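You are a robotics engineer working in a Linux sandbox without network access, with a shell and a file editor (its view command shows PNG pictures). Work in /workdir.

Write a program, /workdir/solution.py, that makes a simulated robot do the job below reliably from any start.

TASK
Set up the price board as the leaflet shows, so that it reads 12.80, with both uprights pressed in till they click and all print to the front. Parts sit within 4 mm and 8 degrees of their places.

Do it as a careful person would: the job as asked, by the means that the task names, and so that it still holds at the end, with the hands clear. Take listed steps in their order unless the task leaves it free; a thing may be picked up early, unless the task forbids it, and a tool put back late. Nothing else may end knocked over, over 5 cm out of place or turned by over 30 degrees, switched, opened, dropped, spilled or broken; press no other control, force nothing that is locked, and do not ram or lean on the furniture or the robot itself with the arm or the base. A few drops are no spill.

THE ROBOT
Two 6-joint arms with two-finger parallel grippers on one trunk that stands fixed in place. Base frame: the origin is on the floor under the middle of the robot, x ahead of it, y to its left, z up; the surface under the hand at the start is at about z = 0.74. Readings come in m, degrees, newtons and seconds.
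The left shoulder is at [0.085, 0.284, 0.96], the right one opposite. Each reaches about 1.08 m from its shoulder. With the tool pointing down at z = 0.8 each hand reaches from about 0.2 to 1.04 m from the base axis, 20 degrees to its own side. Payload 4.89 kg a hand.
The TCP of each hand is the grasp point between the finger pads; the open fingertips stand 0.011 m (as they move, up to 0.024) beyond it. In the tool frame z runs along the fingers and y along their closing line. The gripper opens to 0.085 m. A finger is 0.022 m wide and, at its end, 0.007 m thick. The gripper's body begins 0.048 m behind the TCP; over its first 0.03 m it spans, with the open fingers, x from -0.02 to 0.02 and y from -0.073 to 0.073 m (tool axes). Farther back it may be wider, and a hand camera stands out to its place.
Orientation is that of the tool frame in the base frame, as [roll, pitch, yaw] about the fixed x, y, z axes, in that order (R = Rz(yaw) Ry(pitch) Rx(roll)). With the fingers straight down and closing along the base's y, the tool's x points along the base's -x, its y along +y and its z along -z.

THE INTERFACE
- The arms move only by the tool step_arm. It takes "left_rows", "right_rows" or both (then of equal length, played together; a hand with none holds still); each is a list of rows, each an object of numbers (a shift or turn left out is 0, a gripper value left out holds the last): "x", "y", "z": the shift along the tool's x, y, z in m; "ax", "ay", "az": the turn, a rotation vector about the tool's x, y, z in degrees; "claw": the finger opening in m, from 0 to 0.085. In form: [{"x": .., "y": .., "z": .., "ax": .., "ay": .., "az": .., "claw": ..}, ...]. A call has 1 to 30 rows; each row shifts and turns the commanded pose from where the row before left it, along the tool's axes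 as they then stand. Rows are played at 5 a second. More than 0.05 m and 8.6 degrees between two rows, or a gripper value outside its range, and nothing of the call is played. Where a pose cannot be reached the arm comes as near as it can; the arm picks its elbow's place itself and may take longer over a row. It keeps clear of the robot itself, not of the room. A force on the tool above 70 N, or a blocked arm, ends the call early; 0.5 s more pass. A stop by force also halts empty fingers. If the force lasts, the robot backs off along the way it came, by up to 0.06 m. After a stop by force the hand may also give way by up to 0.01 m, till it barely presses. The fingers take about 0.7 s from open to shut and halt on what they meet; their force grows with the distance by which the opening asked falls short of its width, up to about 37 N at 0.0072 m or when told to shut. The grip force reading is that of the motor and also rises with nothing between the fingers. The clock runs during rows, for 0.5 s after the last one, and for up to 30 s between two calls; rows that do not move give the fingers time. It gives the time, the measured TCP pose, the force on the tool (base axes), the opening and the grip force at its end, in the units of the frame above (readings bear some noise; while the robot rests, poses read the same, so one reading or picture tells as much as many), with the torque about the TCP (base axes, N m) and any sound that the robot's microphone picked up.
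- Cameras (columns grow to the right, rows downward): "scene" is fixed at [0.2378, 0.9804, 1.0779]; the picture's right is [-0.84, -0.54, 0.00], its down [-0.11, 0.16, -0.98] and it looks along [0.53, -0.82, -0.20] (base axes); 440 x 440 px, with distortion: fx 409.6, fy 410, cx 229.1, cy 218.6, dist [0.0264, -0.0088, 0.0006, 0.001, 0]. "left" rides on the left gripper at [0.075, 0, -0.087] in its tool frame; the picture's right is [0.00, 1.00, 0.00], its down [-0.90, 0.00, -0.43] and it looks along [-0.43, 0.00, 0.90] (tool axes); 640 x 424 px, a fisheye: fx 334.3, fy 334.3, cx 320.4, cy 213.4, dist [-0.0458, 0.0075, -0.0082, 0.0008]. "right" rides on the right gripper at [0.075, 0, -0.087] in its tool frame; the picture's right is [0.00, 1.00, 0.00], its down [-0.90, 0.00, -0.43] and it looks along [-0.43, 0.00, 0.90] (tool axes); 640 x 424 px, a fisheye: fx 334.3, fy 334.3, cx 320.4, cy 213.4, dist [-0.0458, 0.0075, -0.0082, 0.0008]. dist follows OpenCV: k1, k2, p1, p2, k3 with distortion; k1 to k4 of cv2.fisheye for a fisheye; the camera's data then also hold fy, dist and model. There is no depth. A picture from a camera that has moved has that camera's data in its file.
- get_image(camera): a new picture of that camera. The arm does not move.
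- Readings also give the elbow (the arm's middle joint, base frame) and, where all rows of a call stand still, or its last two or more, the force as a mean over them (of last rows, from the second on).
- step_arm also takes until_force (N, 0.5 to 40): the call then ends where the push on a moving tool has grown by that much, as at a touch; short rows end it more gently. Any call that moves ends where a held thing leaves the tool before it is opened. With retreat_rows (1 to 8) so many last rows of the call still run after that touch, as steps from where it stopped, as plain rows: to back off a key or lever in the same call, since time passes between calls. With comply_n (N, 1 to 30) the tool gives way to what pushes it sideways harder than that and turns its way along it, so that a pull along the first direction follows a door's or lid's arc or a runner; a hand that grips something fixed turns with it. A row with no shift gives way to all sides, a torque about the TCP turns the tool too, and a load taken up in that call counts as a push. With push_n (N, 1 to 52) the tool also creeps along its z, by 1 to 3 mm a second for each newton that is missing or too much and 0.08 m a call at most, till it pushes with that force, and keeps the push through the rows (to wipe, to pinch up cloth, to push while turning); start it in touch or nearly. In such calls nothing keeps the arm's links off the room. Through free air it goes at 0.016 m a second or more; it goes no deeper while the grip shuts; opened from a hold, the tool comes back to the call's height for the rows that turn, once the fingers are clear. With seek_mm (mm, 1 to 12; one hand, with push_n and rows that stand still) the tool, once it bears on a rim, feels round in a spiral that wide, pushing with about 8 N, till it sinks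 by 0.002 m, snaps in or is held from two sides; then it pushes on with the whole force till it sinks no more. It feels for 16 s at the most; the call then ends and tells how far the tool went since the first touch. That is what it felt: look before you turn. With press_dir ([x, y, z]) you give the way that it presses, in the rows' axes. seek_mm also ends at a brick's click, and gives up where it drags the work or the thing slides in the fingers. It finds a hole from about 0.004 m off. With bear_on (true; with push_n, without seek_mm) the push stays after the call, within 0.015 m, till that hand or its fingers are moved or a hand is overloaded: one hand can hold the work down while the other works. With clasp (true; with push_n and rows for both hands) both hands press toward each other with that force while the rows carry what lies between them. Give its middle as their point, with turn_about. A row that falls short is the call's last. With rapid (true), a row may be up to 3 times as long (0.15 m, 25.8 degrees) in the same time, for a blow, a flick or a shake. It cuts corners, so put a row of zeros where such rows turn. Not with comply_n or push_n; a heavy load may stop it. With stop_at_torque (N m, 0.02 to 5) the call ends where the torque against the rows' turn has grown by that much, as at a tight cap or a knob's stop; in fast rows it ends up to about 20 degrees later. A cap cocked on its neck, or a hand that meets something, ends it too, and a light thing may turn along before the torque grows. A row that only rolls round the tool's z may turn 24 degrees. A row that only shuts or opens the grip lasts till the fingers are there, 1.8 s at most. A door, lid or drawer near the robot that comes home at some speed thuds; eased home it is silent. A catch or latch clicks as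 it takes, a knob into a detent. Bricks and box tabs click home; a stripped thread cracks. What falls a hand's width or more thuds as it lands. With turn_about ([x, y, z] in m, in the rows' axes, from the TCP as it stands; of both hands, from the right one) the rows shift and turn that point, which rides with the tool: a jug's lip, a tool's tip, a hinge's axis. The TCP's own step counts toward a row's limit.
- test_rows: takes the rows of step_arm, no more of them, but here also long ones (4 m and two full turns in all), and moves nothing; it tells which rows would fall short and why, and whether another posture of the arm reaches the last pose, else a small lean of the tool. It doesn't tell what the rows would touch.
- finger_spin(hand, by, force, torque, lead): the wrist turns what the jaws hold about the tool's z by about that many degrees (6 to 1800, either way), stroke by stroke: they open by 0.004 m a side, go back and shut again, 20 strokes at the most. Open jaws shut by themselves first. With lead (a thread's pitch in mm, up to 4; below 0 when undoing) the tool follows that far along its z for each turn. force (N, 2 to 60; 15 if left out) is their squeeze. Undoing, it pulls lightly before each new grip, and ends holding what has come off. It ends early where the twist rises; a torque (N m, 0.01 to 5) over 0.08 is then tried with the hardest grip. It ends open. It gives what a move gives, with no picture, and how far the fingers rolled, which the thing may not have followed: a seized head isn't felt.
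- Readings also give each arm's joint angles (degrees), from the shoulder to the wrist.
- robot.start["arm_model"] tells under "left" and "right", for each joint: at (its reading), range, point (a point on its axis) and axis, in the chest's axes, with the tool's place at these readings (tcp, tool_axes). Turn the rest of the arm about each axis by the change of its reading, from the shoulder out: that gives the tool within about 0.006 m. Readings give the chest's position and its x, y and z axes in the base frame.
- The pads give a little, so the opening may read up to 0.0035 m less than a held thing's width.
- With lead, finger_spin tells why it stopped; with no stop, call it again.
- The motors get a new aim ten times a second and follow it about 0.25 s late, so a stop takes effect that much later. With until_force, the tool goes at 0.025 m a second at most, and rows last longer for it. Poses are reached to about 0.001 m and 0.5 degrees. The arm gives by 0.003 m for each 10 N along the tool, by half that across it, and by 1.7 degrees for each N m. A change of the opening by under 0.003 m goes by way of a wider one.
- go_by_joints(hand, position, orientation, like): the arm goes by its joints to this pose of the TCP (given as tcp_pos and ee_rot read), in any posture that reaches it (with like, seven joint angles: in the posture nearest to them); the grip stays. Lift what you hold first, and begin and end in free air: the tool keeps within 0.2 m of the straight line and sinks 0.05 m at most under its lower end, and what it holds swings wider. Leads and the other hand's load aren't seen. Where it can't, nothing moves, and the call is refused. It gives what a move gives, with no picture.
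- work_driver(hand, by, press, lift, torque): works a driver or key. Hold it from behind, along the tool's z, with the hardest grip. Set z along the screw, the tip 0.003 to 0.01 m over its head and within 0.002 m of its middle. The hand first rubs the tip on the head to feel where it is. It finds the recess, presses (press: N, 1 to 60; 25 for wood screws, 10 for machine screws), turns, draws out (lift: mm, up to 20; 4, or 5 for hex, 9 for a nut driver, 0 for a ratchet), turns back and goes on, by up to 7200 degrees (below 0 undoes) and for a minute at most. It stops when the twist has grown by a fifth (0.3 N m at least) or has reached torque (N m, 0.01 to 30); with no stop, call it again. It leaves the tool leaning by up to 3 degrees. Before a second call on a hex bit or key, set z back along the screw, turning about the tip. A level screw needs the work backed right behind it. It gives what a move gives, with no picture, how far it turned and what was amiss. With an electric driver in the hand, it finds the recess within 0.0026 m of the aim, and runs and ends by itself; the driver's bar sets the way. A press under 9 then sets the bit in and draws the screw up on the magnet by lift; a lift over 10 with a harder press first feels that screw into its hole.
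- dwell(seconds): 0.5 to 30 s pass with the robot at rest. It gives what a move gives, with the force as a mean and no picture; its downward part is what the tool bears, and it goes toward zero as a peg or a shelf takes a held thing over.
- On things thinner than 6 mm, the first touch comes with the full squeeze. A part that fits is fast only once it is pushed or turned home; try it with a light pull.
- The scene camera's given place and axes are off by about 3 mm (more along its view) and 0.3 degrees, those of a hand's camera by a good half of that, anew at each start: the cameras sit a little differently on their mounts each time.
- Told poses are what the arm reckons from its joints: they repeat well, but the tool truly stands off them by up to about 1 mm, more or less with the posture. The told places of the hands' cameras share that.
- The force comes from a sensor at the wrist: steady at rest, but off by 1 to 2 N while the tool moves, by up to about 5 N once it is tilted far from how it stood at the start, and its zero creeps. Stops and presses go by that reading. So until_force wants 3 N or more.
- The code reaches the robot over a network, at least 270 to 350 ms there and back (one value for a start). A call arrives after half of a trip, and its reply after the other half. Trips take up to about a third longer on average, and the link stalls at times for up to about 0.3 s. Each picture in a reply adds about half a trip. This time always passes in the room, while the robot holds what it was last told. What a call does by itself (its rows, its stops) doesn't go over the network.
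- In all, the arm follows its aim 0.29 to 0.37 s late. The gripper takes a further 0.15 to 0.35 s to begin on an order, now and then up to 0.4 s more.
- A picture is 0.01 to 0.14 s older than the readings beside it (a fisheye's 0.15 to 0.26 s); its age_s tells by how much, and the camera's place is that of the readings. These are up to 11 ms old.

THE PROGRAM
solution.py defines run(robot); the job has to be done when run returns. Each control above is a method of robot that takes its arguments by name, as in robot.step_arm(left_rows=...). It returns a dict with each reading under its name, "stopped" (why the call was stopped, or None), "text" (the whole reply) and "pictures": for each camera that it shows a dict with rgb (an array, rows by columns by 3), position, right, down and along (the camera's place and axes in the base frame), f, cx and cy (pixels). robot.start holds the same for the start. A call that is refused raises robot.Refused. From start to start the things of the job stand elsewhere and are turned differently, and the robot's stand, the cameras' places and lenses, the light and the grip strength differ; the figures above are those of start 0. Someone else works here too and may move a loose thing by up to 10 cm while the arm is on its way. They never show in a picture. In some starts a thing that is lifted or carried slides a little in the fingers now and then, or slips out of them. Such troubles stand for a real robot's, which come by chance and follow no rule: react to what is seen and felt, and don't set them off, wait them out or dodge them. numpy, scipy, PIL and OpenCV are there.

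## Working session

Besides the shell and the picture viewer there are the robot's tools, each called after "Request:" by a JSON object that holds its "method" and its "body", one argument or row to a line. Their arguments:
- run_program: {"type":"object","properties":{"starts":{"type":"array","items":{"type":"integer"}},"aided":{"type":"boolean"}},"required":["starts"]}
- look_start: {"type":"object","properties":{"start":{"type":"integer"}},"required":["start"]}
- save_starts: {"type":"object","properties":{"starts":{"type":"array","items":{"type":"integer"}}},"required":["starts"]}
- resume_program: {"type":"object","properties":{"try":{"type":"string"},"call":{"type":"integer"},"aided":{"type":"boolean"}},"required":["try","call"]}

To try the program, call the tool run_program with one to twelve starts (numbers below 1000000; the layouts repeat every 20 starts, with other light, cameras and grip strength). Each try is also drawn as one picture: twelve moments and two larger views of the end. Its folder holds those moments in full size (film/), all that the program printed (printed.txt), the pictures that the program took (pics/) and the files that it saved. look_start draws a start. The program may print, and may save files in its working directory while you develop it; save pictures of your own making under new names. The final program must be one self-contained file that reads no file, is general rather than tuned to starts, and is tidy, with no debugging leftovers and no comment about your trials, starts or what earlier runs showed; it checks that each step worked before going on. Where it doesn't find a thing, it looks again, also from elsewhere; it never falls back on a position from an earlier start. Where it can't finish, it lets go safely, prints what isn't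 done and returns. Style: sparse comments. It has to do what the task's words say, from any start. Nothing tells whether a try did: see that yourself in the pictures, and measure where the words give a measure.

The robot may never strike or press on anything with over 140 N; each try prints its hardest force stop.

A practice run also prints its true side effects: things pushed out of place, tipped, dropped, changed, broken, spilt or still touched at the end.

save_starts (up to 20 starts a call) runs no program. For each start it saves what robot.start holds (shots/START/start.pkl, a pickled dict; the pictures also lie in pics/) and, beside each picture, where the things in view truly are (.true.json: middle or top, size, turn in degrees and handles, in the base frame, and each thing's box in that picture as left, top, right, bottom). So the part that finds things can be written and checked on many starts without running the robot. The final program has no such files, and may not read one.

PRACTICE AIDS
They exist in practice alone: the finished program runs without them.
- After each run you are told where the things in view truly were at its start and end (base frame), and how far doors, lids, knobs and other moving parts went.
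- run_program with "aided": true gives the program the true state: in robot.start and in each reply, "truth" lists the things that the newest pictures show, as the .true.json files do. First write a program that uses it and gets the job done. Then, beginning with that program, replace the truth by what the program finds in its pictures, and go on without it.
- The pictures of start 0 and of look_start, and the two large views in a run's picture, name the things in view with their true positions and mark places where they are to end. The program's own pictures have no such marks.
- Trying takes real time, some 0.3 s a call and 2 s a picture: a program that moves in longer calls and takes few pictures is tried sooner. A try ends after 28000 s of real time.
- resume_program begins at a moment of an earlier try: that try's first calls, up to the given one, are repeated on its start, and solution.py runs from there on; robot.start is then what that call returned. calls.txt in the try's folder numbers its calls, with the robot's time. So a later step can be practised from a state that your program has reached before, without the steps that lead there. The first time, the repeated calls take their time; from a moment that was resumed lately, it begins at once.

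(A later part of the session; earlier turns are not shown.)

```bash
cd /workdir; cat src/a_geom.py src/b_shapes.py src/c_vision.py
```

```text
"""Sets up the price board: tiles 1 2 8 0 and unit, two uprights, two panels, top rail, star."""
import contextlib
import copy
import dataclasses
import functools
import itertools

import cv2
import numpy as np
from scipy.ndimage import gaussian_filter1d
from scipy.optimize import linear_sum_assignment
from scipy.spatial.distance import cdist
from scipy.spatial.transform import Rotation

MM = 0.001
DEG = np.pi / 180
UP = np.array([0.0, 0.0, 1.0])


# ---------------------------------------------------------------- poses (4 x 4 matrices)

def shift(x=0.0, y=0.0, z=0.0):
    T = np.eye(4)
    T[:3, 3] = x, y, z
    return T


def at(x=0.0, y=0.0, z=0.0):
    return shift(x * MM, y * MM, z * MM)


def turn(x=0.0, y=0.0, z=0.0):
    T = np.eye(4)
    T[:3, :3] = Rotation.from_euler('xyz', [x, y, z], degrees=True).as_matrix()
    return T


def twist(v):
    T = shift(*v[:3])
    T[:3, :3] = Rotation.from_rotvec(v[3:]).as_matrix()
    return T


def untwist(T):
    return np.r_[T[:3, 3], Rotation.from_matrix(T[:3, :3]).as_rotvec()]


def inv(T):
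    return np.linalg.inv(T)


def apply(T, points):
    return np.asarray(points, float) @ T[:3, :3].T + T[:3, 3]


def dot(a, b):
    return (a * b).sum(-1)


def yaw_of(T):
    return np.arctan2(T[1, 0], T[0, 0]) / DEG


def wrap(angle, period=360.0):
    return (angle + period / 2) % period - period / 2


def planar(x, y, yaw, z):
    return shift(x, y, z) @ turn(z=yaw)


def flat(T):
    return np.array([T[0, 3], T[1, 3], yaw_of(T)])


def apart(A, B):
    d = untwist(inv(A) @ B)
    return np.linalg.norm(d[:3]), np.linalg.norm(d[3:]) / DEG


def lattice(*axes):
    return list(itertools.product(*axes))


DOWN = turn(y=180)


# ---------------------------------------------------------------- shapes (mm; x to the right, y to the back, z up)

REDDER, YELLOWER, BLUER, ORANGER = (0.9, -0.6, -0.3), (0.45, 0.35, -0.8), (-0.8, 0.0, 0.8), (0.8, -0.2, -0.6)
DARKER, LIGHTER, ANY = (-0.33,) * 3, (0.33,) * 3, (0, 0, 0)
FAR = 0.06


class Shape:
    """Boxes that hide things, and edges to fit. An edge's tint is how its inner side differs from the outer;
    on an edge between two faces it holds only where one of them is turned away."""

    def __init__(self):
        self.boxes = np.zeros((0, 2, 3))
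        self.edges = np.zeros((0, 2, 3))
        self.faces = np.zeros((0, 2, 3))
        self.inward = np.zeros((0, 3))
        self.tints = np.zeros((0, 3))

    def edge(self, a, b, inward=(0, 0, 0), tint=ANY, faces=((0, 0, 0),) * 2):
        self.edges = np.r_[self.edges, [np.array([a, b]) * MM]]
        self.faces = np.r_[self.faces, [faces]]
        self.inward = np.r_[self.inward, [inward]]
        self.tints = np.r_[self.tints, [tint]]
        return self

    def rect(self, xs, ys, z, tint=ANY):
        for x, side in zip(sorted(xs), (1, -1)):
            self.edge((x, ys[0], z), (x, ys[1], z), (side, 0, 0), tint)
        for y, side in zip(sorted(ys), (1, -1)):
            self.edge((xs[0], y, z), (xs[1], y, z), (0, side, 0), tint)
        return self

    def solid(self, xs, ys, zs):
        self.boxes = np.r_[self.boxes, [np.sort(np.array([xs, ys, zs]), axis=1).T * MM]]
        return self

    def box(self, xs, ys, zs, tint=ANY, foot=True, top=True):
        ends = np.sort(np.array([xs, ys, zs], float), axis=1)
        for axis, i, j in itertools.product(range(3), (0, 1), (0, 1)):
            u, v = (axis + 1) % 3, (axis + 2) % 3
            points = np.zeros((2, 3))
            points[:, axis], points[:, u], points[:, v] = ends[axis], ends[u, i], ends[v, j]
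            faces = np.eye(3)[[u, v]] * [[2 * i - 1], [2 * j - 1]]
            if (foot or faces[:, 2].min() >= 0) and (top or faces[:, 2].max() <= 0):
                self.edge(*points, -faces.sum(0), tint, faces)
        return self.solid(xs, ys, zs)

    def add(self, other, offset):
        self.boxes = np.r_[self.boxes, other.boxes + np.multiply(offset, MM)]
        self.edges = np.r_[self.edges, other.edges + np.multiply(offset, MM)]
        for name in ('faces', 'inward', 'tints'):
            setattr(self, name, np.r_[getattr(self, name), getattr(other, name)])
        return self

    def distance(self, points):
        """Each point's distance from the nearest box, below 0 inside."""
        over = np.maximum(self.boxes[:, 0] - points[..., None, :], points[..., None, :] - self.boxes[:, 1])
        return (np.linalg.norm(np.maximum(over, 0), axis=-1) + np.minimum(over.max(-1), 0)).min(-1)

    def nearest(self, points):
        """The least distance of any of the points, FAR at most."""
        points = points[np.all((points > self.bounds[0] - FAR) & (points < self.bounds[1] + FAR), axis=1)]
        return self.distance(points).min(initial=FAR)

    def skin(self):
        """Points all over the boxes, closer together on the small ones."""
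        found = [np.unique(self.edges.reshape(-1, 3), axis=0)]
        for low, high in self.boxes:
            spacing = np.clip(np.median(high - low) / 4, 0.006, 0.02)
            points = np.array(lattice(*[np.linspace(a, b, 2 + int((b - a) / spacing)) for a, b in zip(low, high)]))
            found.append(points[((points == low) | (points == high)).any(1)])
        return np.vstack(found)

    def bounds(self):
        points = np.vstack([self.boxes.reshape(-1, 3), self.edges.reshape(-1, 3)])
        return np.array([points.min(0), points.max(0)])

    @property
    def middle(self):
        return self.bounds.mean(0)

    @property
    def size(self):
        return self.bounds[1] - self.bounds[0]

    def patches(self, size):
        """Middles, outward normals and areas of patches that cover the boxes."""
        found = []
        for box, axis, side in itertools.product(self.boxes, range(3), (0, 1)):
            counts = np.where(np.arange(3) == axis, 1, np.ceil((box[1] - box[0]) / size)).astype(int)
            steps = (box[1] - box[0]) / counts
            middles = box[0] + (np.array(list(np.ndindex(*counts))) + 0.5) * steps
            middles[:, axis] = box[side, axis]
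            found += [(*m, *np.eye(3)[axis] * (2 * side - 1), steps.prod() / steps[axis]) for m in middles]
        found = np.array(found)
        return found[:, :3], found[:, 3:6], found[:, 6]

    def hides(self, eye, points):
        if not len(self.boxes) or not len(points):
            return np.zeros(len(points), bool)
        way = points - eye
        way[np.abs(way) < 1e-9] = 1e-9
        t = (self.boxes + np.array([[0.02], [-0.02]]) * MM - eye) / way[:, None, None, :]
        enter, leave = t.min(2).max(2), t.max(2).min(2)
        return ((enter < leave) & (enter < 1) & (enter > 0)).any(1)


def gap(A, a, B, b):
    """The distance between the shapes a and b at the poses A and B, FAR at most."""
    T = inv(B) @ A
    if np.linalg.norm(apply(T, a.middle) - b.middle) > (np.linalg.norm(a.size) + np.linalg.norm(b.size)) / 2 + FAR:
        return FAR
    least = b.nearest(apply(T, a.skin))
    return least if least == FAR else min(least, a.nearest(apply(inv(T), b.skin)))


def span(middle, size):
    return middle - size / 2, middle + size / 2


def tip_depth(width):
    """How far the fingertips stand beyond the TCP."""
    return np.sqrt(0.057 ** 2 - (width / 2 - 0.006) ** 2) - 0.0327


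def sag(tool, pose, shape):
    """How far a held part could slide down and still be in the fingers."""
    return np.clip(apply(pose, shape.skin)[:, 2].max() - apply(tool, (0, 0, 0.024))[2], 0, 0.11)


@functools.lru_cache(None)
def gripper_shape(width):
    half, tip = width / MM / 2, tip_depth(width) / MM
    s = Shape().solid((-39, 39), (-44, 44), (-250, -92)).solid((-22, 22), (-74, 74), (-100, -47))
    s.solid((38, 95), (-20, 20), (-125, -81)).solid((-56, -30), (-17, 17), (-122, -81))
    for side in (-1, 1):
        s.solid((-11.5, 11.5), (side * half, side * (half + 9)), (tip - 22, tip + 0.5))
        s.solid((-11.5, 11.5), (side * half, side * (half + 15)), (tip - 45, tip - 12))
        s.solid((-20, 20), (side * (half * 0.6 + 1), side * (half + 36)), (-50, tip - 36))
    return s


def open_fingers_shape():
    s = Shape()
    for k in (-1, 1):
        s.edge((10.6, k * 44.45, -26.6), (10.6, k * 44.45, 10.1), (0, k, 0), LIGHTER)
        s.edge((10.6, k * 49.7, -26.6), (10.6, k * 49.7, -2), (0, -k, 0), LIGHTER)
        s.edge((10.6, k * 44.45, -26.6), (10.6, k * 49.7, -26.6), (0, 0, 1), LIGHTER)
        s.edge((10.6, k * 42.6, 10.1), (10.6, k * 49.7, 10.1), (0, 0, -1), DARKER)
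        s.edge((10.6, k * 42.6, 10.1), (-10.6, k * 42.6, 10.1), (0, 0, -1), DARKER)
        s.edge((-10.6, k * 42.6, 10.1), (-10.6, k * 42.6, -26.6), (0, k, 0), DARKER)
    return s


PLATE_TOP, STRIP_Y, STRIP_TOP = 14, -40, 34
SLOTS = (-98.2, -52.1, 4.1, 50.2, 98.2)
SOCKET_X, SOCKET_Y, SOCKET_TOP, GROOVE_FOOT = 112.2, 35.4, 42, 68
RACK_PLACES = [(x, y) for y in (-110.3, -20.3, 69.7) for x in (-66, 0, 66)]


def base_shape():
    s = Shape().solid(span(0, 266), span(0, 126), (0, PLATE_TOP - 0.5)).rect(span(0, 270), span(0, 129.8), 11.5, DARKER)
    s.box(span(0, 250.5), span(STRIP_Y, 18.2), (PLATE_TOP, STRIP_TOP), REDDER)
    s.box(span(-24, 9.1), span(STRIP_Y, 4.1), (STRIP_TOP, 48), YELLOWER, foot=False)
    for x in SLOTS:
        s.rect(span(x, 43.6), span(STRIP_Y, 7), STRIP_TOP, DARKER)
    for x in (-SOCKET_X, SOCKET_X):
        s.box(span(x, 36), span(SOCKET_Y, 30), (PLATE_TOP, SOCKET_TOP), foot=False)
        s.rect(span(x, 24.6), span(SOCKET_Y, 18.3), SOCKET_TOP, DARKER)
    return s


def plate_shape(width, height, tint):
    return Shape().box(span(0, width), span(0, 4), (0, height), tint)


def upright_shape():
    s = Shape().box(span(0, 20), span(0, 14), (2, 198), top=False)
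    for k in (-1, 1):
        s.edge((-8.7, 6.7 * k, 199), (8.7, 6.7 * k, 199), faces=((0, k, 0), (0, 0, 1)))
        for y in (-2.3, 2.3):
            s.edge((10 * k, y, GROOVE_FOOT), (10 * k, y, 188), (0, -y, 0), DARKER, ((k, 0, 0), (-k, 0, 0)))
    return s


def rail_shape():
    return Shape().box(span(0, 256), span(0, 24), (0, 22)).rect(span(0, 28.6), span(0, 6.5), 22, DARKER)


def star_shape():
    s = Shape().box(span(0, 24), span(0, 3), (0, 24), ORANGER, top=False)
    s.solid(span(0, 48), span(0, 3), (30, 82)).solid(span(0, 69), span(0, 3), span(56, 4))
    rim = [np.array([r * np.cos(k * np.pi / 14), 0, r * np.sin(k * np.pi / 14)])
           for k, r in zip(range(-4, 19), itertools.cycle((35.5, 30)))]
    for a, b in zip(rim, rim[1:]):
        inward = np.cross((0, -1, 0), b - a)
        s.edge(a + (0, 0, 56), b + (0, 0, 56), inward / np.linalg.norm(inward), ORANGER)
    return s


def figure_rack_shape():
    s = Shape().rect(span(0, 220), span(0, 280), 8).solid(span(0, 216), span(0, 276), (0, 6))
    for x, y in RACK_PLACES[1::3]:
        s.box(span(x, 188), span(y, 17), (8, 24), foot=False)
    return s


def frame_rack_shape():
    s = Shape().rect(span(0, 280), span(0, 290), 8, BLUER).solid(span(0, 276), span(0, 286), (0, 7))
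    s.box(span(0, 160), span(107, 32), (8, 34), foot=False)
    for x, y in itertools.product((-70, 70), (-45, 30)):
        s.solid(span(x, 22), span(y, 16), (8, 22))
    return s


def leaflet_zone():
    """Where the leaflet may stand, from the figure rack."""
    s = Shape()
    for step in range(4):
        s.solid(span(0, 460), (200 + 35 * step, 450), (80 * step, 80 * step + 70))
    return s


def arc(x, z, radius_x, radius_z, first=0, last=360):
    return [(x + radius_x * np.cos(a), z + radius_z * np.sin(a)) for a in np.linspace(first, last, 24) * DEG]


STROKES = {'0': [arc(0, 42, 11, 17.5)],
           '1': [[(-7, 52), (3, 59), (3, 25)]],
           '2': [arc(0, 50, 10, 9.5, 165, -30) + [(-10, 26), (11, 26)]],
           '4': [[(6, 25), (6, 59), (-11, 35), (13, 35)]],
           '7': [[(-11, 58), (11, 58), (-3, 25)]],
           '8': [arc(0, 51, 9.5, 8.5), arc(0, 34.5, 11, 10)]}

BASE, FIGURE_RACK, FRAME_RACK, LEAFLET_ZONE = base_shape(), figure_rack_shape(), frame_rack_shape(), leaflet_zone()
TILE, UNIT = plate_shape(40, 66, YELLOWER), plate_shape(40, 66, ANY)
NAME_PANEL, OFFER_PANEL = plate_shape(214, 74, ANY), plate_shape(214, 40, REDDER)
UPRIGHT, RAIL, STAR = upright_shape(), rail_shape(), star_shape()



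@dataclasses.dataclass
class Mark:
    """Print or a recess that tells which way a part is turned: points on a face, and their log colours.
    A shiny groove has no colours of its own; it shows by not being plain."""
    points: np.ndarray
    normal: np.ndarray
    shades: np.ndarray = None


def face_points(middle, size):
    return np.array(lattice(*[np.linspace(*span(m, s), 1 + int(s / 1.2)) for m, s in zip(middle, size)])) * MM


def recess(middle, size, patch_middle, patch_size, normal):
    """A dark hollow, looked for in a patch that lies well inside the face."""
    points = face_points(patch_middle, patch_size)
    inside = np.all(np.abs(points / MM - middle) <= np.divide(size, 2) + 0.01, axis=1)
    return Mark(points, normal, np.outer(inside, [-0.3] * 3))


MARKS = {UPRIGHT: [Mark(face_points((10 * k, 0, 162), (0, 8.5, 48)), np.array((k, 0, 0))) for k in (-1, 1)],
         RAIL: [recess((0, 0, 22), (28.6, 6.5, 0), (0, 0, 22), (42, 14, 0), UP)]
         + [recess((SOCKET_X * k, 0, 0), (22, 16, 0), (104 * k, 0, 0), (30, 10, 0), -UP) for k in (-1, 1)]}


def turnings(shape):
    """The ways in which a part may be turned with the same outline."""
    ways = {UPRIGHT: [turn(), turn(x=180)], RAIL: [turn(x=a) for a in (0, 90, 180, 270)], STAR: [turn(), turn(z=180)]}
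    return [shift(*shape.middle) @ way @ shift(*-shape.middle)
            for way in ways.get(shape, [turn(), turn(x=180), turn(y=180), turn(z=180)])]

# ---------------------------------------------------------------- pictures and edge fitting

class View:
    """A picture with its camera. `screens` are (pose, shape) pairs that hide what lies behind them."""

    def __init__(self, picture, pose=None, screens=()):
        self.rgb = picture['rgb'].astype(np.float32)
        self.focal = np.array([picture['f'], picture.get('fy', picture['f'])])
        self.centre = np.array([picture['cx'], picture['cy']])
        self.dist = np.asarray(picture.get('dist', np.zeros(5)), float)
        self.fisheye = picture.get('model') == 'fisheye'
        self.pose = camera_pose(picture) if pose is None else pose
        self.screens = list(screens)

    def project(self, points, pose=None):
        q = apply(inv(self.pose if pose is None else pose), points)
        r = np.hypot(q[..., 0], q[..., 1]) + 1e-12
        angle = np.arctan2(r, q[..., 2])
        k = self.dist
        if self.fisheye:
            a = np.minimum(angle, 1.3) ** 2
            rho = angle * (1 + a * (k[0] + a * (k[1] + a * (k[2] + a * k[3]))))
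        else:
            t = np.tan(np.minimum(angle, 1.0))
            rho = t * (1 + t * t * (k[0] + t * t * k[1]))
        return self.centre + self.focal * q[..., :2] * (rho / r)[..., None]

    def inside(self, uv, margin=4):
        h, w = self.rgb.shape[:2]
        ok = (uv[..., 0] > margin) & (uv[..., 0] < w - margin) & (uv[..., 1] > margin) & (uv[..., 1] < h - margin)
        return ok & (np.linalg.norm((uv - self.centre) / self.focal, axis=-1) < 0.94)

    def rays(self, uv):
        """Unit directions (base frame) of these pixels."""
        angles = np.linspace(0, 1.25 if self.fisheye else 0.95, 400)
        radii = self.project(np.c_[np.sin(angles), 0 * angles, np.cos(angles)], np.eye(4))[:, 0] - self.centre[0]
        d = (uv - self.centre) / self.focal
        r = np.linalg.norm(d, axis=-1, keepdims=True) + 1e-9
        angle = np.interp(r, radii / self.focal[0], angles)
        return np.concatenate([d / r * np.sin(angle), np.cos(angle)], -1) @ self.pose[:3, :3].T

    def sample(self, uv, image=None):
        image = self.rgb if image is None else image
        flat = uv.reshape(-1, 2).astype(np.float32)
        grid = np.pad(flat, ((0, -len(flat) % 512), (0, 0))).reshape(-1, 512, 2)
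        out = cv2.remap(image, grid, None, cv2.INTER_CUBIC, borderMode=cv2.BORDER_REPLICATE)
        return out.reshape((-1,) + image.shape[2:])[:len(flat)].reshape(uv.shape[:-1] + image.shape[2:])

    def clear(self, points, others=()):
        """Which points are in the picture with nothing known in front of them."""
        ok = self.inside(self.project(points))
        for pose, shape in self.screens + list(others):
            ok[ok] = ~shape.hides(apply(inv(pose), self.pose[:3, 3]), apply(inv(pose), points[ok]))
        return ok


def camera_pose(picture):
    T = shift(*picture['position'])
    T[:3, :3] = Rotation.from_matrix(np.array([picture[k] for k in ('right', 'down', 'along')]).T).as_matrix()
    return T


class Body:
    """A shape at a pose, free by `play` (mm and degrees, along and about the axes of `pivot`)."""

    def __init__(self, shape, pose, play=(0,) * 6, pivot=np.eye(4), reach=8):
        self.shape, self.pose, self.pivot, self.reach = shape, pose, pivot, reach
        self.play = np.array(play, float) * np.repeat([MM, DEG], 3)
        self.match = 0.0
        self.seen = 0

    def moved(self, v):
        return self.pose @ self.pivot @ twist(v) @ inv(self.pivot)


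class Trace:
    """Short pieces of a body's edges in one view, with the picture's contrast across each piece."""
    STEP = 0.5

    def __init__(self, view, body, others, reach):
        self.view, self.body = view, body
        shape = body.shape
        ends = apply(body.pose, shape.edges)
        pixels = np.linalg.norm(np.diff(view.project(ends), axis=1)[:, 0], axis=1)
        count = np.where(pixels > 6, np.clip(np.round(pixels / 12), 1, 30), 0).astype(int)
        self.edge = np.repeat(np.arange(len(ends)), count)
        index = np.arange(len(self.edge)) - np.repeat(np.cumsum(count) - count, count)
        trim = np.minimum(2.0 / np.maximum(pixels, 1), 0.3)[self.edge, None]
        along = trim + (1 - 2 * trim) * (index[:, None] + np.linspace(0.1, 0.9, 5)) / count[self.edge, None]
        a, b = shape.edges[self.edge, 0, None], shape.edges[self.edge, 1, None]
        local = a + (b - a) * along[..., None]
        world = apply(body.pose, local)
        ok = view.clear(world[:, ::2].reshape(-1, 3), others).reshape(-1, 3).all(1)
        self.edge, self.along, self.local = self.edge[ok], along[ok, 2], local[ok, 2]
        self.size = len(self.edge)
        if not self.size:
            return
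        uv = view.project(world[ok])
        tangent = uv[:, -1] - uv[:, 0]
        self.normal = tangent[:, ::-1] * [-1, 1] / np.linalg.norm(tangent, axis=1, keepdims=True)
        self.uv = uv[:, 2]
        self.offsets = np.arange(-reach - 3, reach + 3.01, self.STEP)
        across = self.offsets[:, None] * self.normal[:, None, None, :]
        profile = view.sample(uv[:, :, None, :] + across).mean(1)
        slope = gaussian_filter1d(profile, 0.7 / self.STEP, axis=1, order=1, mode='nearest') / self.STEP
        level = 25 + gaussian_filter1d(profile.mean(2), 12 / self.STEP, axis=1, mode='nearest')
        to_eye = apply(inv(body.pose), view.pose[:3, 3]) - self.local
        crease = (np.einsum('mfc,mc->mf', shape.faces[self.edge], to_eye) > 0).all(1)
        tint = shape.tints[self.edge] * ~crease[:, None]
        inward = view.project(apply(body.pose, self.local + 0.3 * MM * shape.inward[self.edge])) - self.uv
        signed = np.einsum('mtc,mc->mt', slope, tint) * np.sign((inward * self.normal).sum(1))[:, None]
        grey = slope.mean(2, keepdims=True)
        plain = np.linalg.norm(grey + 1.5 * (slope - grey), axis=2) / np.sqrt(3)
        self.contrast = np.where(tint.any(1)[:, None], np.maximum(signed, 0), plain) / level
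        self.worth = self.contrast / (self.contrast + 0.04)
        self.expected = np.zeros(self.size)

    def score(self, moves):
        """Mean worth of the pieces for each row of pixel moves along their normals."""
        i = np.clip(np.round((moves - self.offsets[0]) / self.STEP).astype(int), 0, len(self.offsets) - 1)
        return self.worth[np.arange(self.size), i].mean(-1)

    def align(self, reach, swing):
        """Best slide and turn of the whole outline in the picture."""
        steps = np.arange(-reach, reach + 0.01, 1.0)
        arm = self.uv - self.uv.mean(0)
        spin = arm[:, 0] * self.normal[:, 1] - arm[:, 1] * self.normal[:, 0]
        spin /= max(np.abs(spin).max(), 1.0)
        grid = np.array(list(itertools.product(steps, steps, np.arange(-swing, swing + 0.01, 1.0))))
        moves = grid @ np.c_[self.normal, spin].T
        self.expected = moves[np.argmax(self.score(moves) - 0.03 * (grid ** 2).sum(1) / max(reach, 1) ** 2)]

    def peaks(self, width):
        """The edge nearest to where each piece is expected, and its weight."""
        c = self.contrast
        top = np.zeros_like(c, bool)
        top[:, 1:-1] = (c[:, 1:-1] > c[:, :-2]) & (c[:, 1:-1] >= c[:, 2:])
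        merit = top * self.worth * np.exp(-0.5 * ((self.offsets - self.expected[:, None]) / width) ** 2)
        i = np.clip(merit.argmax(1), 1, len(self.offsets) - 2)
        m = np.arange(self.size)
        left, mid, right = c[m, i - 1], c[m, i], c[m, i + 1]
        fine = np.clip(0.5 * (right - left) / np.maximum(2 * mid - left - right, 1e-9), -0.5, 0.5)
        weight = np.where((merit[m, i] > 0.03) & (mid > 0.012), self.worth[m, i], 0.0)
        return self.offsets[i] + fine * self.STEP, weight


def fit(views, bodies, camera_play=(0.0, 0.0), rounds=2):
    """Moves bodies and cameras, each within its play, till the bodies' edges lie on those in the pictures."""
    items = list(bodies) + list(views)
    play = np.concatenate([b.play for b in bodies] + [np.repeat(np.multiply(camera_play, [MM, DEG]), 3)] * len(views))
    prior = np.diag(np.ones(len(play)))
    total = np.zeros(len(play))
    normal = prior
    for lap in range(rounds):
        solids = [(b.pose, b.shape) for b in bodies]
        traces = [Trace(v, b, solids, 2 * b.reach if lap == 0 else 3)
                  for v in views for b in bodies if len(b.shape.edges)]
        traces = [t for t in traces if t.size >= 3]
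        if not traces:
            break
        blocks = []
        for t in traces:
            if lap == 0:
                t.align(t.body.reach, t.body.reach // 2 if t.body.play[3:].max() > 0.5 * DEG else 0)
            J = np.zeros((t.size, len(play)))
            world = apply(t.body.pose, t.local)
            for k, e in enumerate(np.eye(6) * 1e-5):
                J[:, 6 * items.index(t.body) + k] = \
                    ((t.view.project(apply(t.body.moved(e), t.local)) - t.uv) * t.normal).sum(1)
                J[:, 6 * items.index(t.view) + k] = \
                    ((t.view.project(world, t.view.pose @ twist(e)) - t.uv) * t.normal).sum(1)
            blocks.append(J * play / 1e-5)
        J = np.vstack(blocks)
        for width in (2.0, 1.5, 1.0, 0.8) if lap == 0 else (1.2, 0.9, 0.7):
            found, weight = map(np.concatenate, zip(*[t.peaks(width) for t in traces]))
            miss = found - np.concatenate([t.expected for t in traces])
            for _ in range(3):
                w = weight / (1 + (miss / (0.6 * width)) ** 2) / 0.7 ** 2
                normal = J.T @ (J * w[:, None]) + prior
                x = np.linalg.solve(normal, J.T @ (w * found) - total)
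                miss = found - J @ x
            for t, block in zip(traces, blocks):
                t.expected = block @ x
        total += x
        good = np.split((np.abs(miss) < 1.0) & (weight > 0.3), np.cumsum([t.size for t in traces])[:-1])
        for b in bodies:
            own = np.concatenate([g for t, g in zip(traces, good) if t.body is b] + [np.zeros(0, bool)])
            b.seen, b.match = int(own.sum()), own.sum() / max(len(own), 1)
        for item, v in zip(items, (x * play).reshape(-1, 6)):
            item.pose = item.moved(v) if isinstance(item, Body) else item.pose @ twist(v)
    spread = np.sqrt(np.diag(np.linalg.inv(normal))) * play
    for b, s in zip(bodies, spread.reshape(-1, 6)):
        b.spread = s / np.repeat([MM, DEG], 3)
```

```bash
cd /workdir; cat src/e_robot.py src/f_table.py
```

```text
# ---------------------------------------------------------------- the robot

OPEN = 0.085
UPPER_ARM, FOREARM, ARM_OFFSET, WRIST_LINK, WRIST_TO_TCP = 0.425, 0.392, 0.134, 0.1, 0.242


class Trouble(Exception):
    """A step did not work."""


class Dropped(Trouble):
    """A part has left the fingers."""


class Hand:
    def __init__(self, name, start):
        self.name = name
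        self.side = 1 if name == 'left' else -1
        self.read(start)
        self.aim = self.pose
        self.claw = OPEN
        self.holds = 0.0
        self.mount = inv(self.pose) @ camera_pose(start['pictures'][name])
        self.mend = np.eye(4)
        self.mends = []
        model = start['arm_model'][name]
        self.shoulder = np.add(start['chest position'], model['point'][0])
        self.limits = np.delete(np.array(model['range'], float), 2, axis=0) + (4, -4)
        self.limits[2, 0], self.limits[4] = 14, (15, 165)

    def read(self, reply):
        self.pose = shift(*reply[self.name + '_tcp_pos']) @ turn(*reply[self.name + '_ee_rot'])
        self.force = np.array(reply[self.name + '_contact_force'])
        self.width = reply[self.name + '_width']

    def lag(self):
        """What has to be added to a pose for the arm to get there."""
        return inv(self.pose) @ self.aim

    def rows(self, path):
        steps = [untwist(inv(A) @ B) / np.repeat([1, DEG], 3) for A, B in zip(path, path[1:])]
        return [dict(zip(('x', 'y', 'z', 'ax', 'ay', 'az', 'claw'), map(float, (*step, self.claw)))) for step in steps]

    @contextlib.contextmanager
    def supposing(self, pose):
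        saved, self.pose = self.pose, pose
        try:
            yield
        finally:
            self.pose = saved

    def calibrate(self, picture):
        """Corrects the camera's told place by where it sees its own open fingers."""
        view, fingers = View(picture), Body(open_fingers_shape(), self.pose, reach=12)
        fit([view], [fingers], (2.0, 0.25), rounds=3)
        if fingers.match > 0.6:
            self.mends.append(untwist(inv(camera_pose(picture)) @ view.pose))
            self.mend = twist(np.median(self.mends, axis=0))

    def posture(self, tools):
        """The six joint angles at these poses of the tool, and the corners from the elbow to the wrist."""
        mirror = np.array([1, self.side, 1])
        x, z = tools[..., :3, 0] * mirror, tools[..., :3, 2] * mirror
        wrist = (tools[..., :3, 3] - self.shoulder) * mirror - WRIST_TO_TCP * z
        radius = np.maximum(np.hypot(wrist[..., 0], wrist[..., 1]), ARM_OFFSET)
        heading = np.arctan2(wrist[..., 1], wrist[..., 0]) + np.arcsin(ARM_OFFSET / radius)
        ahead = np.stack([np.cos(heading), np.sin(heading), 0 * heading], -1)
        aside = np.cross(UP, ahead)
        link = np.cross(z, aside)
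        link /= np.linalg.norm(link, axis=-1, keepdims=True) + 1e-12
        end = wrist - WRIST_LINK * link
        far, high = dot(end, ahead), end[..., 2]
        stretch = (far ** 2 + high ** 2 - UPPER_ARM ** 2 - FOREARM ** 2) / (2 * UPPER_ARM * FOREARM)
        bend = np.arccos(np.clip(stretch, -1, 1)) - np.maximum(stretch - 1, 0)
        lift = np.arctan2(far, high) - np.arctan2(FOREARM * np.sin(bend), UPPER_ARM + FOREARM * np.cos(bend))
        pitch = (lift + bend + np.arctan2(link[..., 2], dot(link, ahead)) + 76 * DEG) % (2 * np.pi) - 76 * DEG
        swing, roll = np.arccos(np.clip(-dot(z, aside), -1, 1)), np.arctan2(-dot(x, np.cross(link, z)), -dot(x, link))
        elbow = UPPER_ARM * (np.sin(lift)[..., None] * ahead + np.cos(lift)[..., None] * UP)
        corners = np.stack([elbow, end + ARM_OFFSET * aside, end, wrist], -2) * mirror + self.shoulder
        return np.stack([-heading, lift, bend, pitch, swing, roll], -1) / DEG, corners

    def excess(self, joints):
        return np.maximum(self.limits[:, 0] - joints, joints - self.limits[:, 1]).max(-1)

    def reaches(self, tools):
        """Which of these poses the arm takes without nearing a limit, stretching out or flipping."""
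        return self.excess(self.posture(tools)[0]) < 0

    def follow(self, poses, step):
        """The poses on the way from the first of these to the last; None if the arm can't follow them.
        If it starts beyond a limit, it may not get any farther beyond."""
        way = np.array([T for A, B in zip(poses, poses[1:]) for T in between(A, B, step, 15)])
        joints = self.posture(np.vstack([[poses[0]], way]))[0]
        excess = self.excess(joints)
        return list(way) if excess.max() <= max(excess[0], 0) and np.abs(np.diff(joints, axis=0)).max() < 60 else None

    def wrist(self, tool):
        """Points along the forearm and the wrist."""
        corners = self.posture(tool)[1]
        return np.vstack([np.linspace(a, b, n) for a, b, n in zip(corners, corners[1:], (8, 4, 3))])


def between(A, B, step, spin):
    """Poses on the straight way from A to B, B included."""
    way = B[:3, 3] - A[:3, 3]
    swing = untwist(inv(A) @ B)[3:]
    n = int(max(1, np.ceil(np.linalg.norm(way) / step - 1e-6), np.ceil(np.linalg.norm(swing) / DEG / spin - 1e-6)))
    return [shift(*way * i / n) @ A @ twist(np.r_[0, 0, 0, swing * i / n]) for i in range(1, n + 1)]


class Rig:
    def __init__(self, robot):
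        self.robot = robot
        self.left, self.right = self.hands = [Hand(name, robot.start) for name in ('left', 'right')]
        self.reply = robot.start
        self.clicked = False

    def other(self, hand):
        return self.left if hand is self.right else self.right

    def take(self, reply):
        self.reply = reply
        for hand in self.hands:
            hand.read(reply)
        self.clicked |= any('heard' in line and ('snap' in line or 'click' in line) for line in reply['text'].split('\n'))

    def check_holds(self):
        for hand in self.hands:
            if hand.width < 0.5 * hand.holds:
                raise Dropped(f'a part slipped out of the {hand.name} hand')

    def play(self, paths, **options):
        """Plays lists of poses, one for each hand named. Returns why it was stopped, or None."""
        while any(paths.values()):
            paths = {hand: between(hand.aim, path[0], 0.049, 8.5) + path[1:] if path else [hand.aim]
                     for hand, path in paths.items()}
            length = min(max(map(len, paths.values())), 30)
            played = {hand: ([hand.aim] + path + path[-1:] * length)[:length + 1] for hand, path in paths.items()}
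            paths = {hand: path[length:] for hand, path in paths.items()}
            self.take(self.robot.step_arm(**{hand.name + '_rows': hand.rows(path) for hand, path in played.items()}, **options))
            stopped = self.reply['stopped']
            for hand, path in played.items():
                off = apart(path[-1], hand.pose)[0]
                if stopped and "row's line" in stopped:
                    fine = [T for A, B in zip(path, path[1:]) for T in between(A, B, 0.0002, 0.2)]
                    hand.aim = min(fine, key=lambda T: np.linalg.norm((T - hand.pose)[:3] * [0.1, 0.1, 0.1, 1]))
                else:
                    hand.aim = hand.pose if stopped or off > 0.004 + 0.0004 * np.linalg.norm(hand.force) else path[-1]
                stopped = stopped or ('the arm fell short' if off > 0.025 else None)
            self.check_holds()
            if stopped:
                return stopped
        return None

    def move(self, routes, step=0.045, spin=8.0, settle=2, **options):
        paths = {}
        for hand, route in routes.items():
            legs = [between(A, B, step, spin) + [B] for A, B in zip([hand.aim] + list(route), route)
                    if not np.allclose(A, B)]
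            paths[hand] = sum(legs, [])[:-1] + [route[-1]] * (settle if legs else max(settle, 1))
        return self.play(paths, **options)

    def go(self, hand, *route, claw=None, **options):
        if claw is not None:
            hand.claw = claw
        return self.move({hand: route}, **options)

    def grip(self, hand, claw):
        self.go(hand, hand.aim, claw=claw, settle=1)

    def look(self, hand, picture=None):
        picture = picture or self.robot.get_image(camera=hand.name)['pictures'][hand.name]
        if hand.width > 0.084 and len(hand.mends) < 5:
            hand.calibrate(picture)
        screens = [(h.pose, gripper_shape(h.width)) for h in self.hands]
        return View(picture, camera_pose(picture) @ hand.mend, screens)

    def viewpoint(self, hand, eye, target, yaw=0.0):
        """The tool pose that puts the hand's camera at `eye`, looking at `target`."""
        along = np.subtract(target, eye) / np.linalg.norm(np.subtract(target, eye))
        right = turn(z=yaw)[:3, 1]
        right = right - along * (along @ right)
        right /= np.linalg.norm(right)
        T = shift(*eye)
        T[:3, :3] = np.c_[right, np.cross(along, right), along]
        return T @ inv(hand.mount)



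# ---------------------------------------------------------------- the table and what stands on it

FACING = -90.0
ALL_YAWS, RACK_YAWS = np.arange(0, 360, 3.0), np.arange(FACING - 40, FACING + 41, 2.0)
ON_TABLE = (5, 5, 0.3, 0.05, 0.05, 2)
CAMERA_PLAY = (0.7, 0.15)
WRIST_RADIUS = 0.062
RAIL_HOME = (0, -108, 8)


class Thing:
    """Something whose pose is kept relative to what carries it: a rack, the base, a hand, or None."""

    def __init__(self, name, shape, carrier=None, offset=None):
        self.name, self.shape, self.carrier, self.offset = name, shape, carrier, offset
        self.lost = self.fallen = False
        self.marks = list(MARKS.get(shape, ()))
        self.sightings = None
        self.surveyed = None
        self.misses = []

    @property
    def pose(self):
        return self.offset if self.carrier is None else self.carrier.pose @ self.offset

    @pose.setter
    def pose(self, pose):
        self.offset = pose if self.carrier is None else inv(self.carrier.pose) @ pose

    def pass_to(self, carrier):
        pose, self.carrier = self.pose, carrier
        self.pose = pose

    def lose(self):
        self.pass_to(None)
        self.lost = True

    def prints(self):
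        return [] if self.shape in MARKS else self.marks

    def credit(self, body, views):
        """How well a body that was fitted to these views stands for this part; 0 if it doesn't."""
        scores = [likeness(mark, view, body.pose) for mark in self.prints() for view in views if self.sightings is None]
        shown = max((score for score in scores if score is not None), default=0.4)
        sure = body.match >= 0.42 and shown > 0.3 and body.seen >= (6 if shown > 0.6 else 15)
        return body.seen * body.match * (0.5 + shown) * sure


class Table:
    """Where things are, as last seen, and how to get about between them."""

    def __init__(self, rig):
        self.rig = rig
        self.z = 0.74
        self.edge = None
        self.doubts = []
        self.rng = np.random.default_rng(0)
        self.base, self.rail = Thing('base', BASE), Thing('top rail', RAIL)
        self.figure_rack, self.frame_rack = Thing('figure rack', FIGURE_RACK), Thing('frame rack', FRAME_RACK)
        self.tiles = [Thing('figure tile', TILE, self.figure_rack, at(*place, 10)) for place in RACK_PLACES[:6]]
        self.star = Thing('star', STAR, self.figure_rack, at(*RACK_PLACES[7], 10))
        self.unit = Thing('unit tile', UNIT, self.figure_rack, at(*RACK_PLACES[8], 10))
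        self.uprights = [Thing('upright', UPRIGHT, self.frame_rack, at(x, 107, 10)) for x in (-50, 50)]
        self.name_panel = Thing('name panel', NAME_PANEL, self.frame_rack, at(0, 30, 8))
        self.offer_panel = Thing('offer panel', OFFER_PANEL, self.frame_rack, at(0, -45, 8))
        self.things = [self.base, self.figure_rack, self.frame_rack, self.rail, self.star, self.unit, self.name_panel,
                       self.offer_panel] + self.tiles + self.uprights
        self.patterns = {self.base: (BASE_PATTERN, ALL_YAWS, 0.5), self.rail: (RAIL_PATTERN, ALL_YAWS[:60], 0.5),
                         self.frame_rack: (FRAME_RACK_PATTERN, RACK_YAWS, 0.4),
                         self.figure_rack: (FIGURE_RACK_PATTERN, RACK_YAWS, 0.3)}

    def on(self, carrier):
        return [t for t in self.things if t.carrier is carrier]

    def known(self):
        return [t for t in self.things
                if not t.lost and t.offset is not None and getattr(t.carrier, 'offset', True) is not None]

    def solids(self, but=()):
        return [(t.pose, t.shape) for t in self.known() if t not in but]

    def middle(self):
        """The spot between the racks where the board is built."""
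        y = (self.figure_rack.pose[1, 3] + self.frame_rack.pose[1, 3]) / 2
        return np.array([max(self.edge + 0.15, 0.66), y, self.z])

    def holds(self, points):
        """Which points are over the part of the table that the hands can work on."""
        return (points[..., 0] > self.edge - 0.01) & (points[..., 0] < 1.2) & (np.abs(points[..., 1] - self.middle()[1]) < 0.62)

    def survey(self):
        rig = self.rig
        views = [rig.look(hand, rig.robot.start['pictures'][hand.name]) for hand in rig.hands]
        for eye_x, aim_x, eye_y, aim_y in ((0.42, 0.76, 0.3, 0.25), (0.66, 1.05, 0.2, 0.12), (0.52, 0.7, 0.2, 0.0),
                                           (0.64, 1.0, 0.45, 0.5)):
            goals = {hand: rig.viewpoint(hand, (eye_x, hand.side * eye_y, 1.16), (aim_x, hand.side * aim_y, self.z))
                     for hand in rig.hands}
            rig.move({hand: [shift(z=max(1.04 - hand.aim[2, 3], 0)) @ hand.aim, goal] for hand, goal in goals.items()})
            views += [rig.look(hand) for hand in rig.hands]
            if len(views) >= 6 and all(self.find(t, views) for t in (self.base, self.frame_rack, self.figure_rack)):
                self.edge = self.find_edge(views)
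                if self.find(self.rail, views):
                    return
        raise Trouble('not every part was found')

    def find_edge(self, views):
        """The x of the table's front edge, between the racks."""
        racks = np.array([self.figure_rack.pose[:3, 3], self.frame_rack.pose[:3, 3]])
        sure = racks[:, 0].min() - 0.14
        xs, ys = np.arange(sure - 0.2, sure + 0.03, 0.002), racks[:, 1].mean() + np.linspace(-0.25, 0.25, 26)
        pale = colour_at(views, self.z, 'pale', np.stack(np.meshgrid(xs, ys, [self.z], indexing='ij'), -1)[:, :, 0])
        share = (pale > 0.5).mean(1)
        rise = share[8:] - share[:-8]
        if rise.max() < 0.3:
            return sure
        return min(sure, xs[4:-4][rise > 0.9 * rise.max()].max())

    def laden(self, thing):
        """A rack's shape with the parts that stand in it."""
        shape = Shape().add(thing.shape, (0, 0, 0))
        for part in self.on(thing) if thing is not self.base else ():
            shape.add(part.shape, part.offset[:3, 3] / MM)
        return shape

    def measure(self, views, bodies, camera_play=CAMERA_PLAY, rounds=3):
        """Fits the bodies of a {thing: body} dict; whatever else is known may hide them. Nothing is stored."""
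        racks = (self.figure_rack, self.frame_rack)
        rest = [(t.pose, t.shape) for t in self.known()
                if t not in bodies and not (t.carrier in racks and t.carrier in bodies)]
        views = [copy.copy(view) for view in views]
        for view in views:
            view.screens = view.screens + rest
        fit(views, list(bodies.values()), camera_play if len(views) > 1 else (0, 0), rounds)
        return views

    def steady_base(self):
        """The base for a fit in which little of it shows: held near where it was last seen from above."""
        return Body(BASE, self.base.surveyed, (0.8, 0.8, 0.3, 0.1, 0.1, 0.3), reach=4)

    def floor(self, thing, pose):
        on_rack = thing is self.rail and np.all(np.abs(apply(inv(self.frame_rack.pose), pose[:3, 3])[:2]) < 0.14)
        return self.z + RAIL_HOME[2] * MM * on_rack

    def find(self, thing, views, near=None):
        """Searches the pictures for something that lies on the table."""
        pattern, yaws, least = self.patterns[thing]
        best, found = 0.0, None
        for score, pose in search(views, self.z, pattern, yaws, near, count=4 if thing is self.rail else 1):
            stray = thing is self.rail and (pose[0, 3] < self.edge
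                                            or BASE.distance(apply(inv(self.base.pose), pose[:3, 3])) < 0.005)
            if score > 0.3 * least and not stray:
                pose[2, 3] = self.floor(thing, pose)
                body = Body(self.laden(thing), pose, ON_TABLE, reach=10)
                self.measure(views, {thing: body})
                if body.match > (0.38 if score > least else 0.62) and score + body.match > best:
                    best, found = score + body.match, body.pose
        if found is not None:
            thing.pose = thing.surveyed = found
        return found is not None

    def confirm(self, thing, views):
        """Refines the pose of something that lies on the table, if it is still where it was."""
        body = Body(self.laden(thing), thing.pose, ON_TABLE, inv(thing.pose) @ shift(*apply(thing.pose, thing.shape.middle)))
        self.measure(views, {thing: body})
        if body.match > 0.55 and body.seen >= 15:
            thing.pose = thing.surveyed = body.pose
            return True
        return False

    def overlook(self, hand, point, bearings=(0,), height=0.36):
        """A picture of this point from above, or None if the hand can't get there."""
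        for back, bearing in itertools.product((0.18, 0.3, 0.42), bearings):
            eye = point + turn(z=bearing)[:3, :3] @ (-back, 0, height)
            if self.visit(hand, self.rig.viewpoint(hand, eye, point, bearing)):
                return self.rig.look(hand)
        return None

    def locate(self, thing, hand):
        """Looks for the thing round where it was last seen, then from other sides and farther off."""
        views = []
        for bearing, height in ((0, 0.36), (-35, 0.36), (35, 0.36), (0, 0.46)):
            views += filter(None, [self.overlook(hand, thing.pose[:3, 3], (bearing, 0), height)])
            if views and self.find(thing, views, thing.pose[:3, 3] if len(views) < 3 else None):
                return
        raise Trouble(f'the {thing.name} was not found again')

    def room(self, hand, pose, width=None, but=(), arms=True, sagging=False):
        """How far the gripper, its load and the wrist are from the table, the things and the other arm."""
        load, other = self.on(hand), self.rig.other(hand)
        moving = [(pose, gripper_shape(max(hand.width, hand.claw) if width is None else width))]
        moving += [(pose @ t.offset, t.shape) for t in load if t not in but]
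        moving += [(shift(z=-sag(pose, T, shape)) @ T, shape) for T, shape in moving[1:] if sagging]
        solids = self.solids(but=load + list(but)) + self.doubts + [(self.figure_rack.pose, LEAFLET_ZONE)]
        solids += [(other.pose, gripper_shape(other.width))] * arms
        points, wrist = np.vstack([apply(T, shape.skin) for T, shape in moving]), hand.wrist(pose)
        gaps = [points[:, 2].min() - self.z] + [gap(*a, *b) for a in moving for b in solids]
        from_wrist = [wrist[:, 2].min() - self.z] + [shape.distance(apply(inv(T), wrist)).min() for T, shape in solids]
        if arms:
            other_wrist = other.wrist(other.pose)
            from_wrist += [cdist(points, other_wrist).min(), cdist(wrist, other_wrist).min() - WRIST_RADIUS - 0.02]
        return min(min(gaps), min(from_wrist) - WRIST_RADIUS)

    def passable(self, hand, poses, need, **options):
        """Whether the hand gets along these poses with this much room."""
        start = (poses[0] is hand.aim or hand.reaches(poses[0])) and self.room(hand, poses[0], **options) >= need
        way = start and hand.follow(poses, 0.03)
        return bool(way) and all(self.room(hand, T, **options) >= need for T in way)

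    def route(self, hand, goal):
        """The lowest clear way to the goal: up, across and down, else a detour. None if there is none."""
        if not hand.reaches(goal) or self.room(hand, goal) < 0.001:
            return None
        tight = min(0.008, self.room(hand, hand.aim), self.room(hand, goal)) - 0.002
        low = min(hand.aim[2, 3], goal[2, 3])
        heights = np.arange(low, max(low + 0.1, 1.26), 0.04)
        for ample, lean, height, flip in lattice((True, False), (0, 0.8), heights, (False, True)):
            first, last = (shift(*max(height - T[2, 3], 0) * np.array([-lean * (T[0, 3] > 0.85), 0, 1])) @ T
                           for T in (hand.aim, goal))
            across = [first] + [shift(*(first[:3, 3] + last[:3, 3]) / 2) @ DOWN] * flip + [last]
            legs = [hand.follow(poses, 0.035) for poses in ([hand.aim, first], across, [last, goal])]
            wide = 0.028 if ample else 0.012
            if all(legs) and all(self.room(hand, T, sagging=ample) >= wide for T in across + legs[1]) \
                    and all(self.room(hand, T) >= tight for T in legs[0] + legs[2]):
                return across + [goal]
        return self.detour(hand, goal)

    def detour(self, hand, goal):
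        """Grows random clear ways from the hand and from the goal till two of them can be joined."""
        trees = [[([T], self.room(hand, T))] for T in (hand.aim, goal)]
        for lap in range(400):
            tree, others = trees[lap % 2], trees[1 - lap % 2]
            way, room = tree[-1 - min(int(self.rng.exponential(3)), len(tree) - 1)]
            size = self.rng.choice((0.15, 0.4, 1))
            step = shift(*size * self.rng.normal((-0.02, 0, 0.04), 0.06)) @ way[-1]
            step = step @ twist(size * self.rng.normal((0, 0, -0.03, 0, 0, 0), (0, 0, 0.02, 0.25, 0.25, 0.6)))
            roomy = min(self.room(hand, step), 0.02) if hand.reaches(step) else -1
            if roomy < min(room, 0.015) or step[2, 3] > 1.3 or not self.passable(hand, [way[-1], step], min(room, 0.015) - 0.002):
                continue
            tree.append((way + [step], roomy))
            rest, room = min(others, key=lambda other: np.dot(apart(step, other[0][-1]), (1, 0.003)) - 10 * min(other[1], 0.02))
            if min(room, roomy) > 0.012 and self.passable(hand, [step, rest[-1]], 0.012):
                return ((rest + [step] + way[::-1]) if lap % 2 else (way + [step] + rest[::-1]))[1:]
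        return None

    def drive(self, hand, way):
        """Tells whether the hand got to the end of the way. It backs off if it was stopped."""
        if not way:
            return False
        if self.rig.go(hand, *way) or apart(hand.pose, way[-1])[0] > 0.012:
            self.rig.go(hand, at(z=50) @ hand.aim)
            return False
        return True

    def visit(self, hand, goal):
        """Takes the hand to the goal if it can get there; the other hand makes way if it is empty."""
        other = self.rig.other(hand)
        if not hand.reaches(goal) or self.room(hand, goal, arms=False) < 0.001:
            return False
        way = self.route(hand, goal)
        if not way and not other.holds and not self.parked(other) and self.drive(other, self.route(other, self.parking(other))):
            way = self.route(hand, goal)
        return self.drive(hand, way)

    def travel(self, hand, goal, claw=None):
        if claw is not None:
            hand.claw = claw
        if not self.visit(hand, goal):
            raise Trouble(f'no clear way for the {hand.name} hand')

    def arrange(self, goals):
        """Takes both hands, open, to these poses; the one whose way is clear goes first."""
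        for hand in sorted(goals, key=lambda hand: self.route(hand, goals[hand]) is None):
            self.travel(hand, goals[hand], OPEN)

    def parking(self, hand):
        return shift(0.5, self.middle()[1] + 0.42 * hand.side, 1.1) @ DOWN

    def parked(self, hand):
        return apart(hand.aim, self.parking(hand))[0] < 0.02

    def park(self, hand):
        if not self.parked(hand):
            self.travel(hand, self.parking(hand))
```

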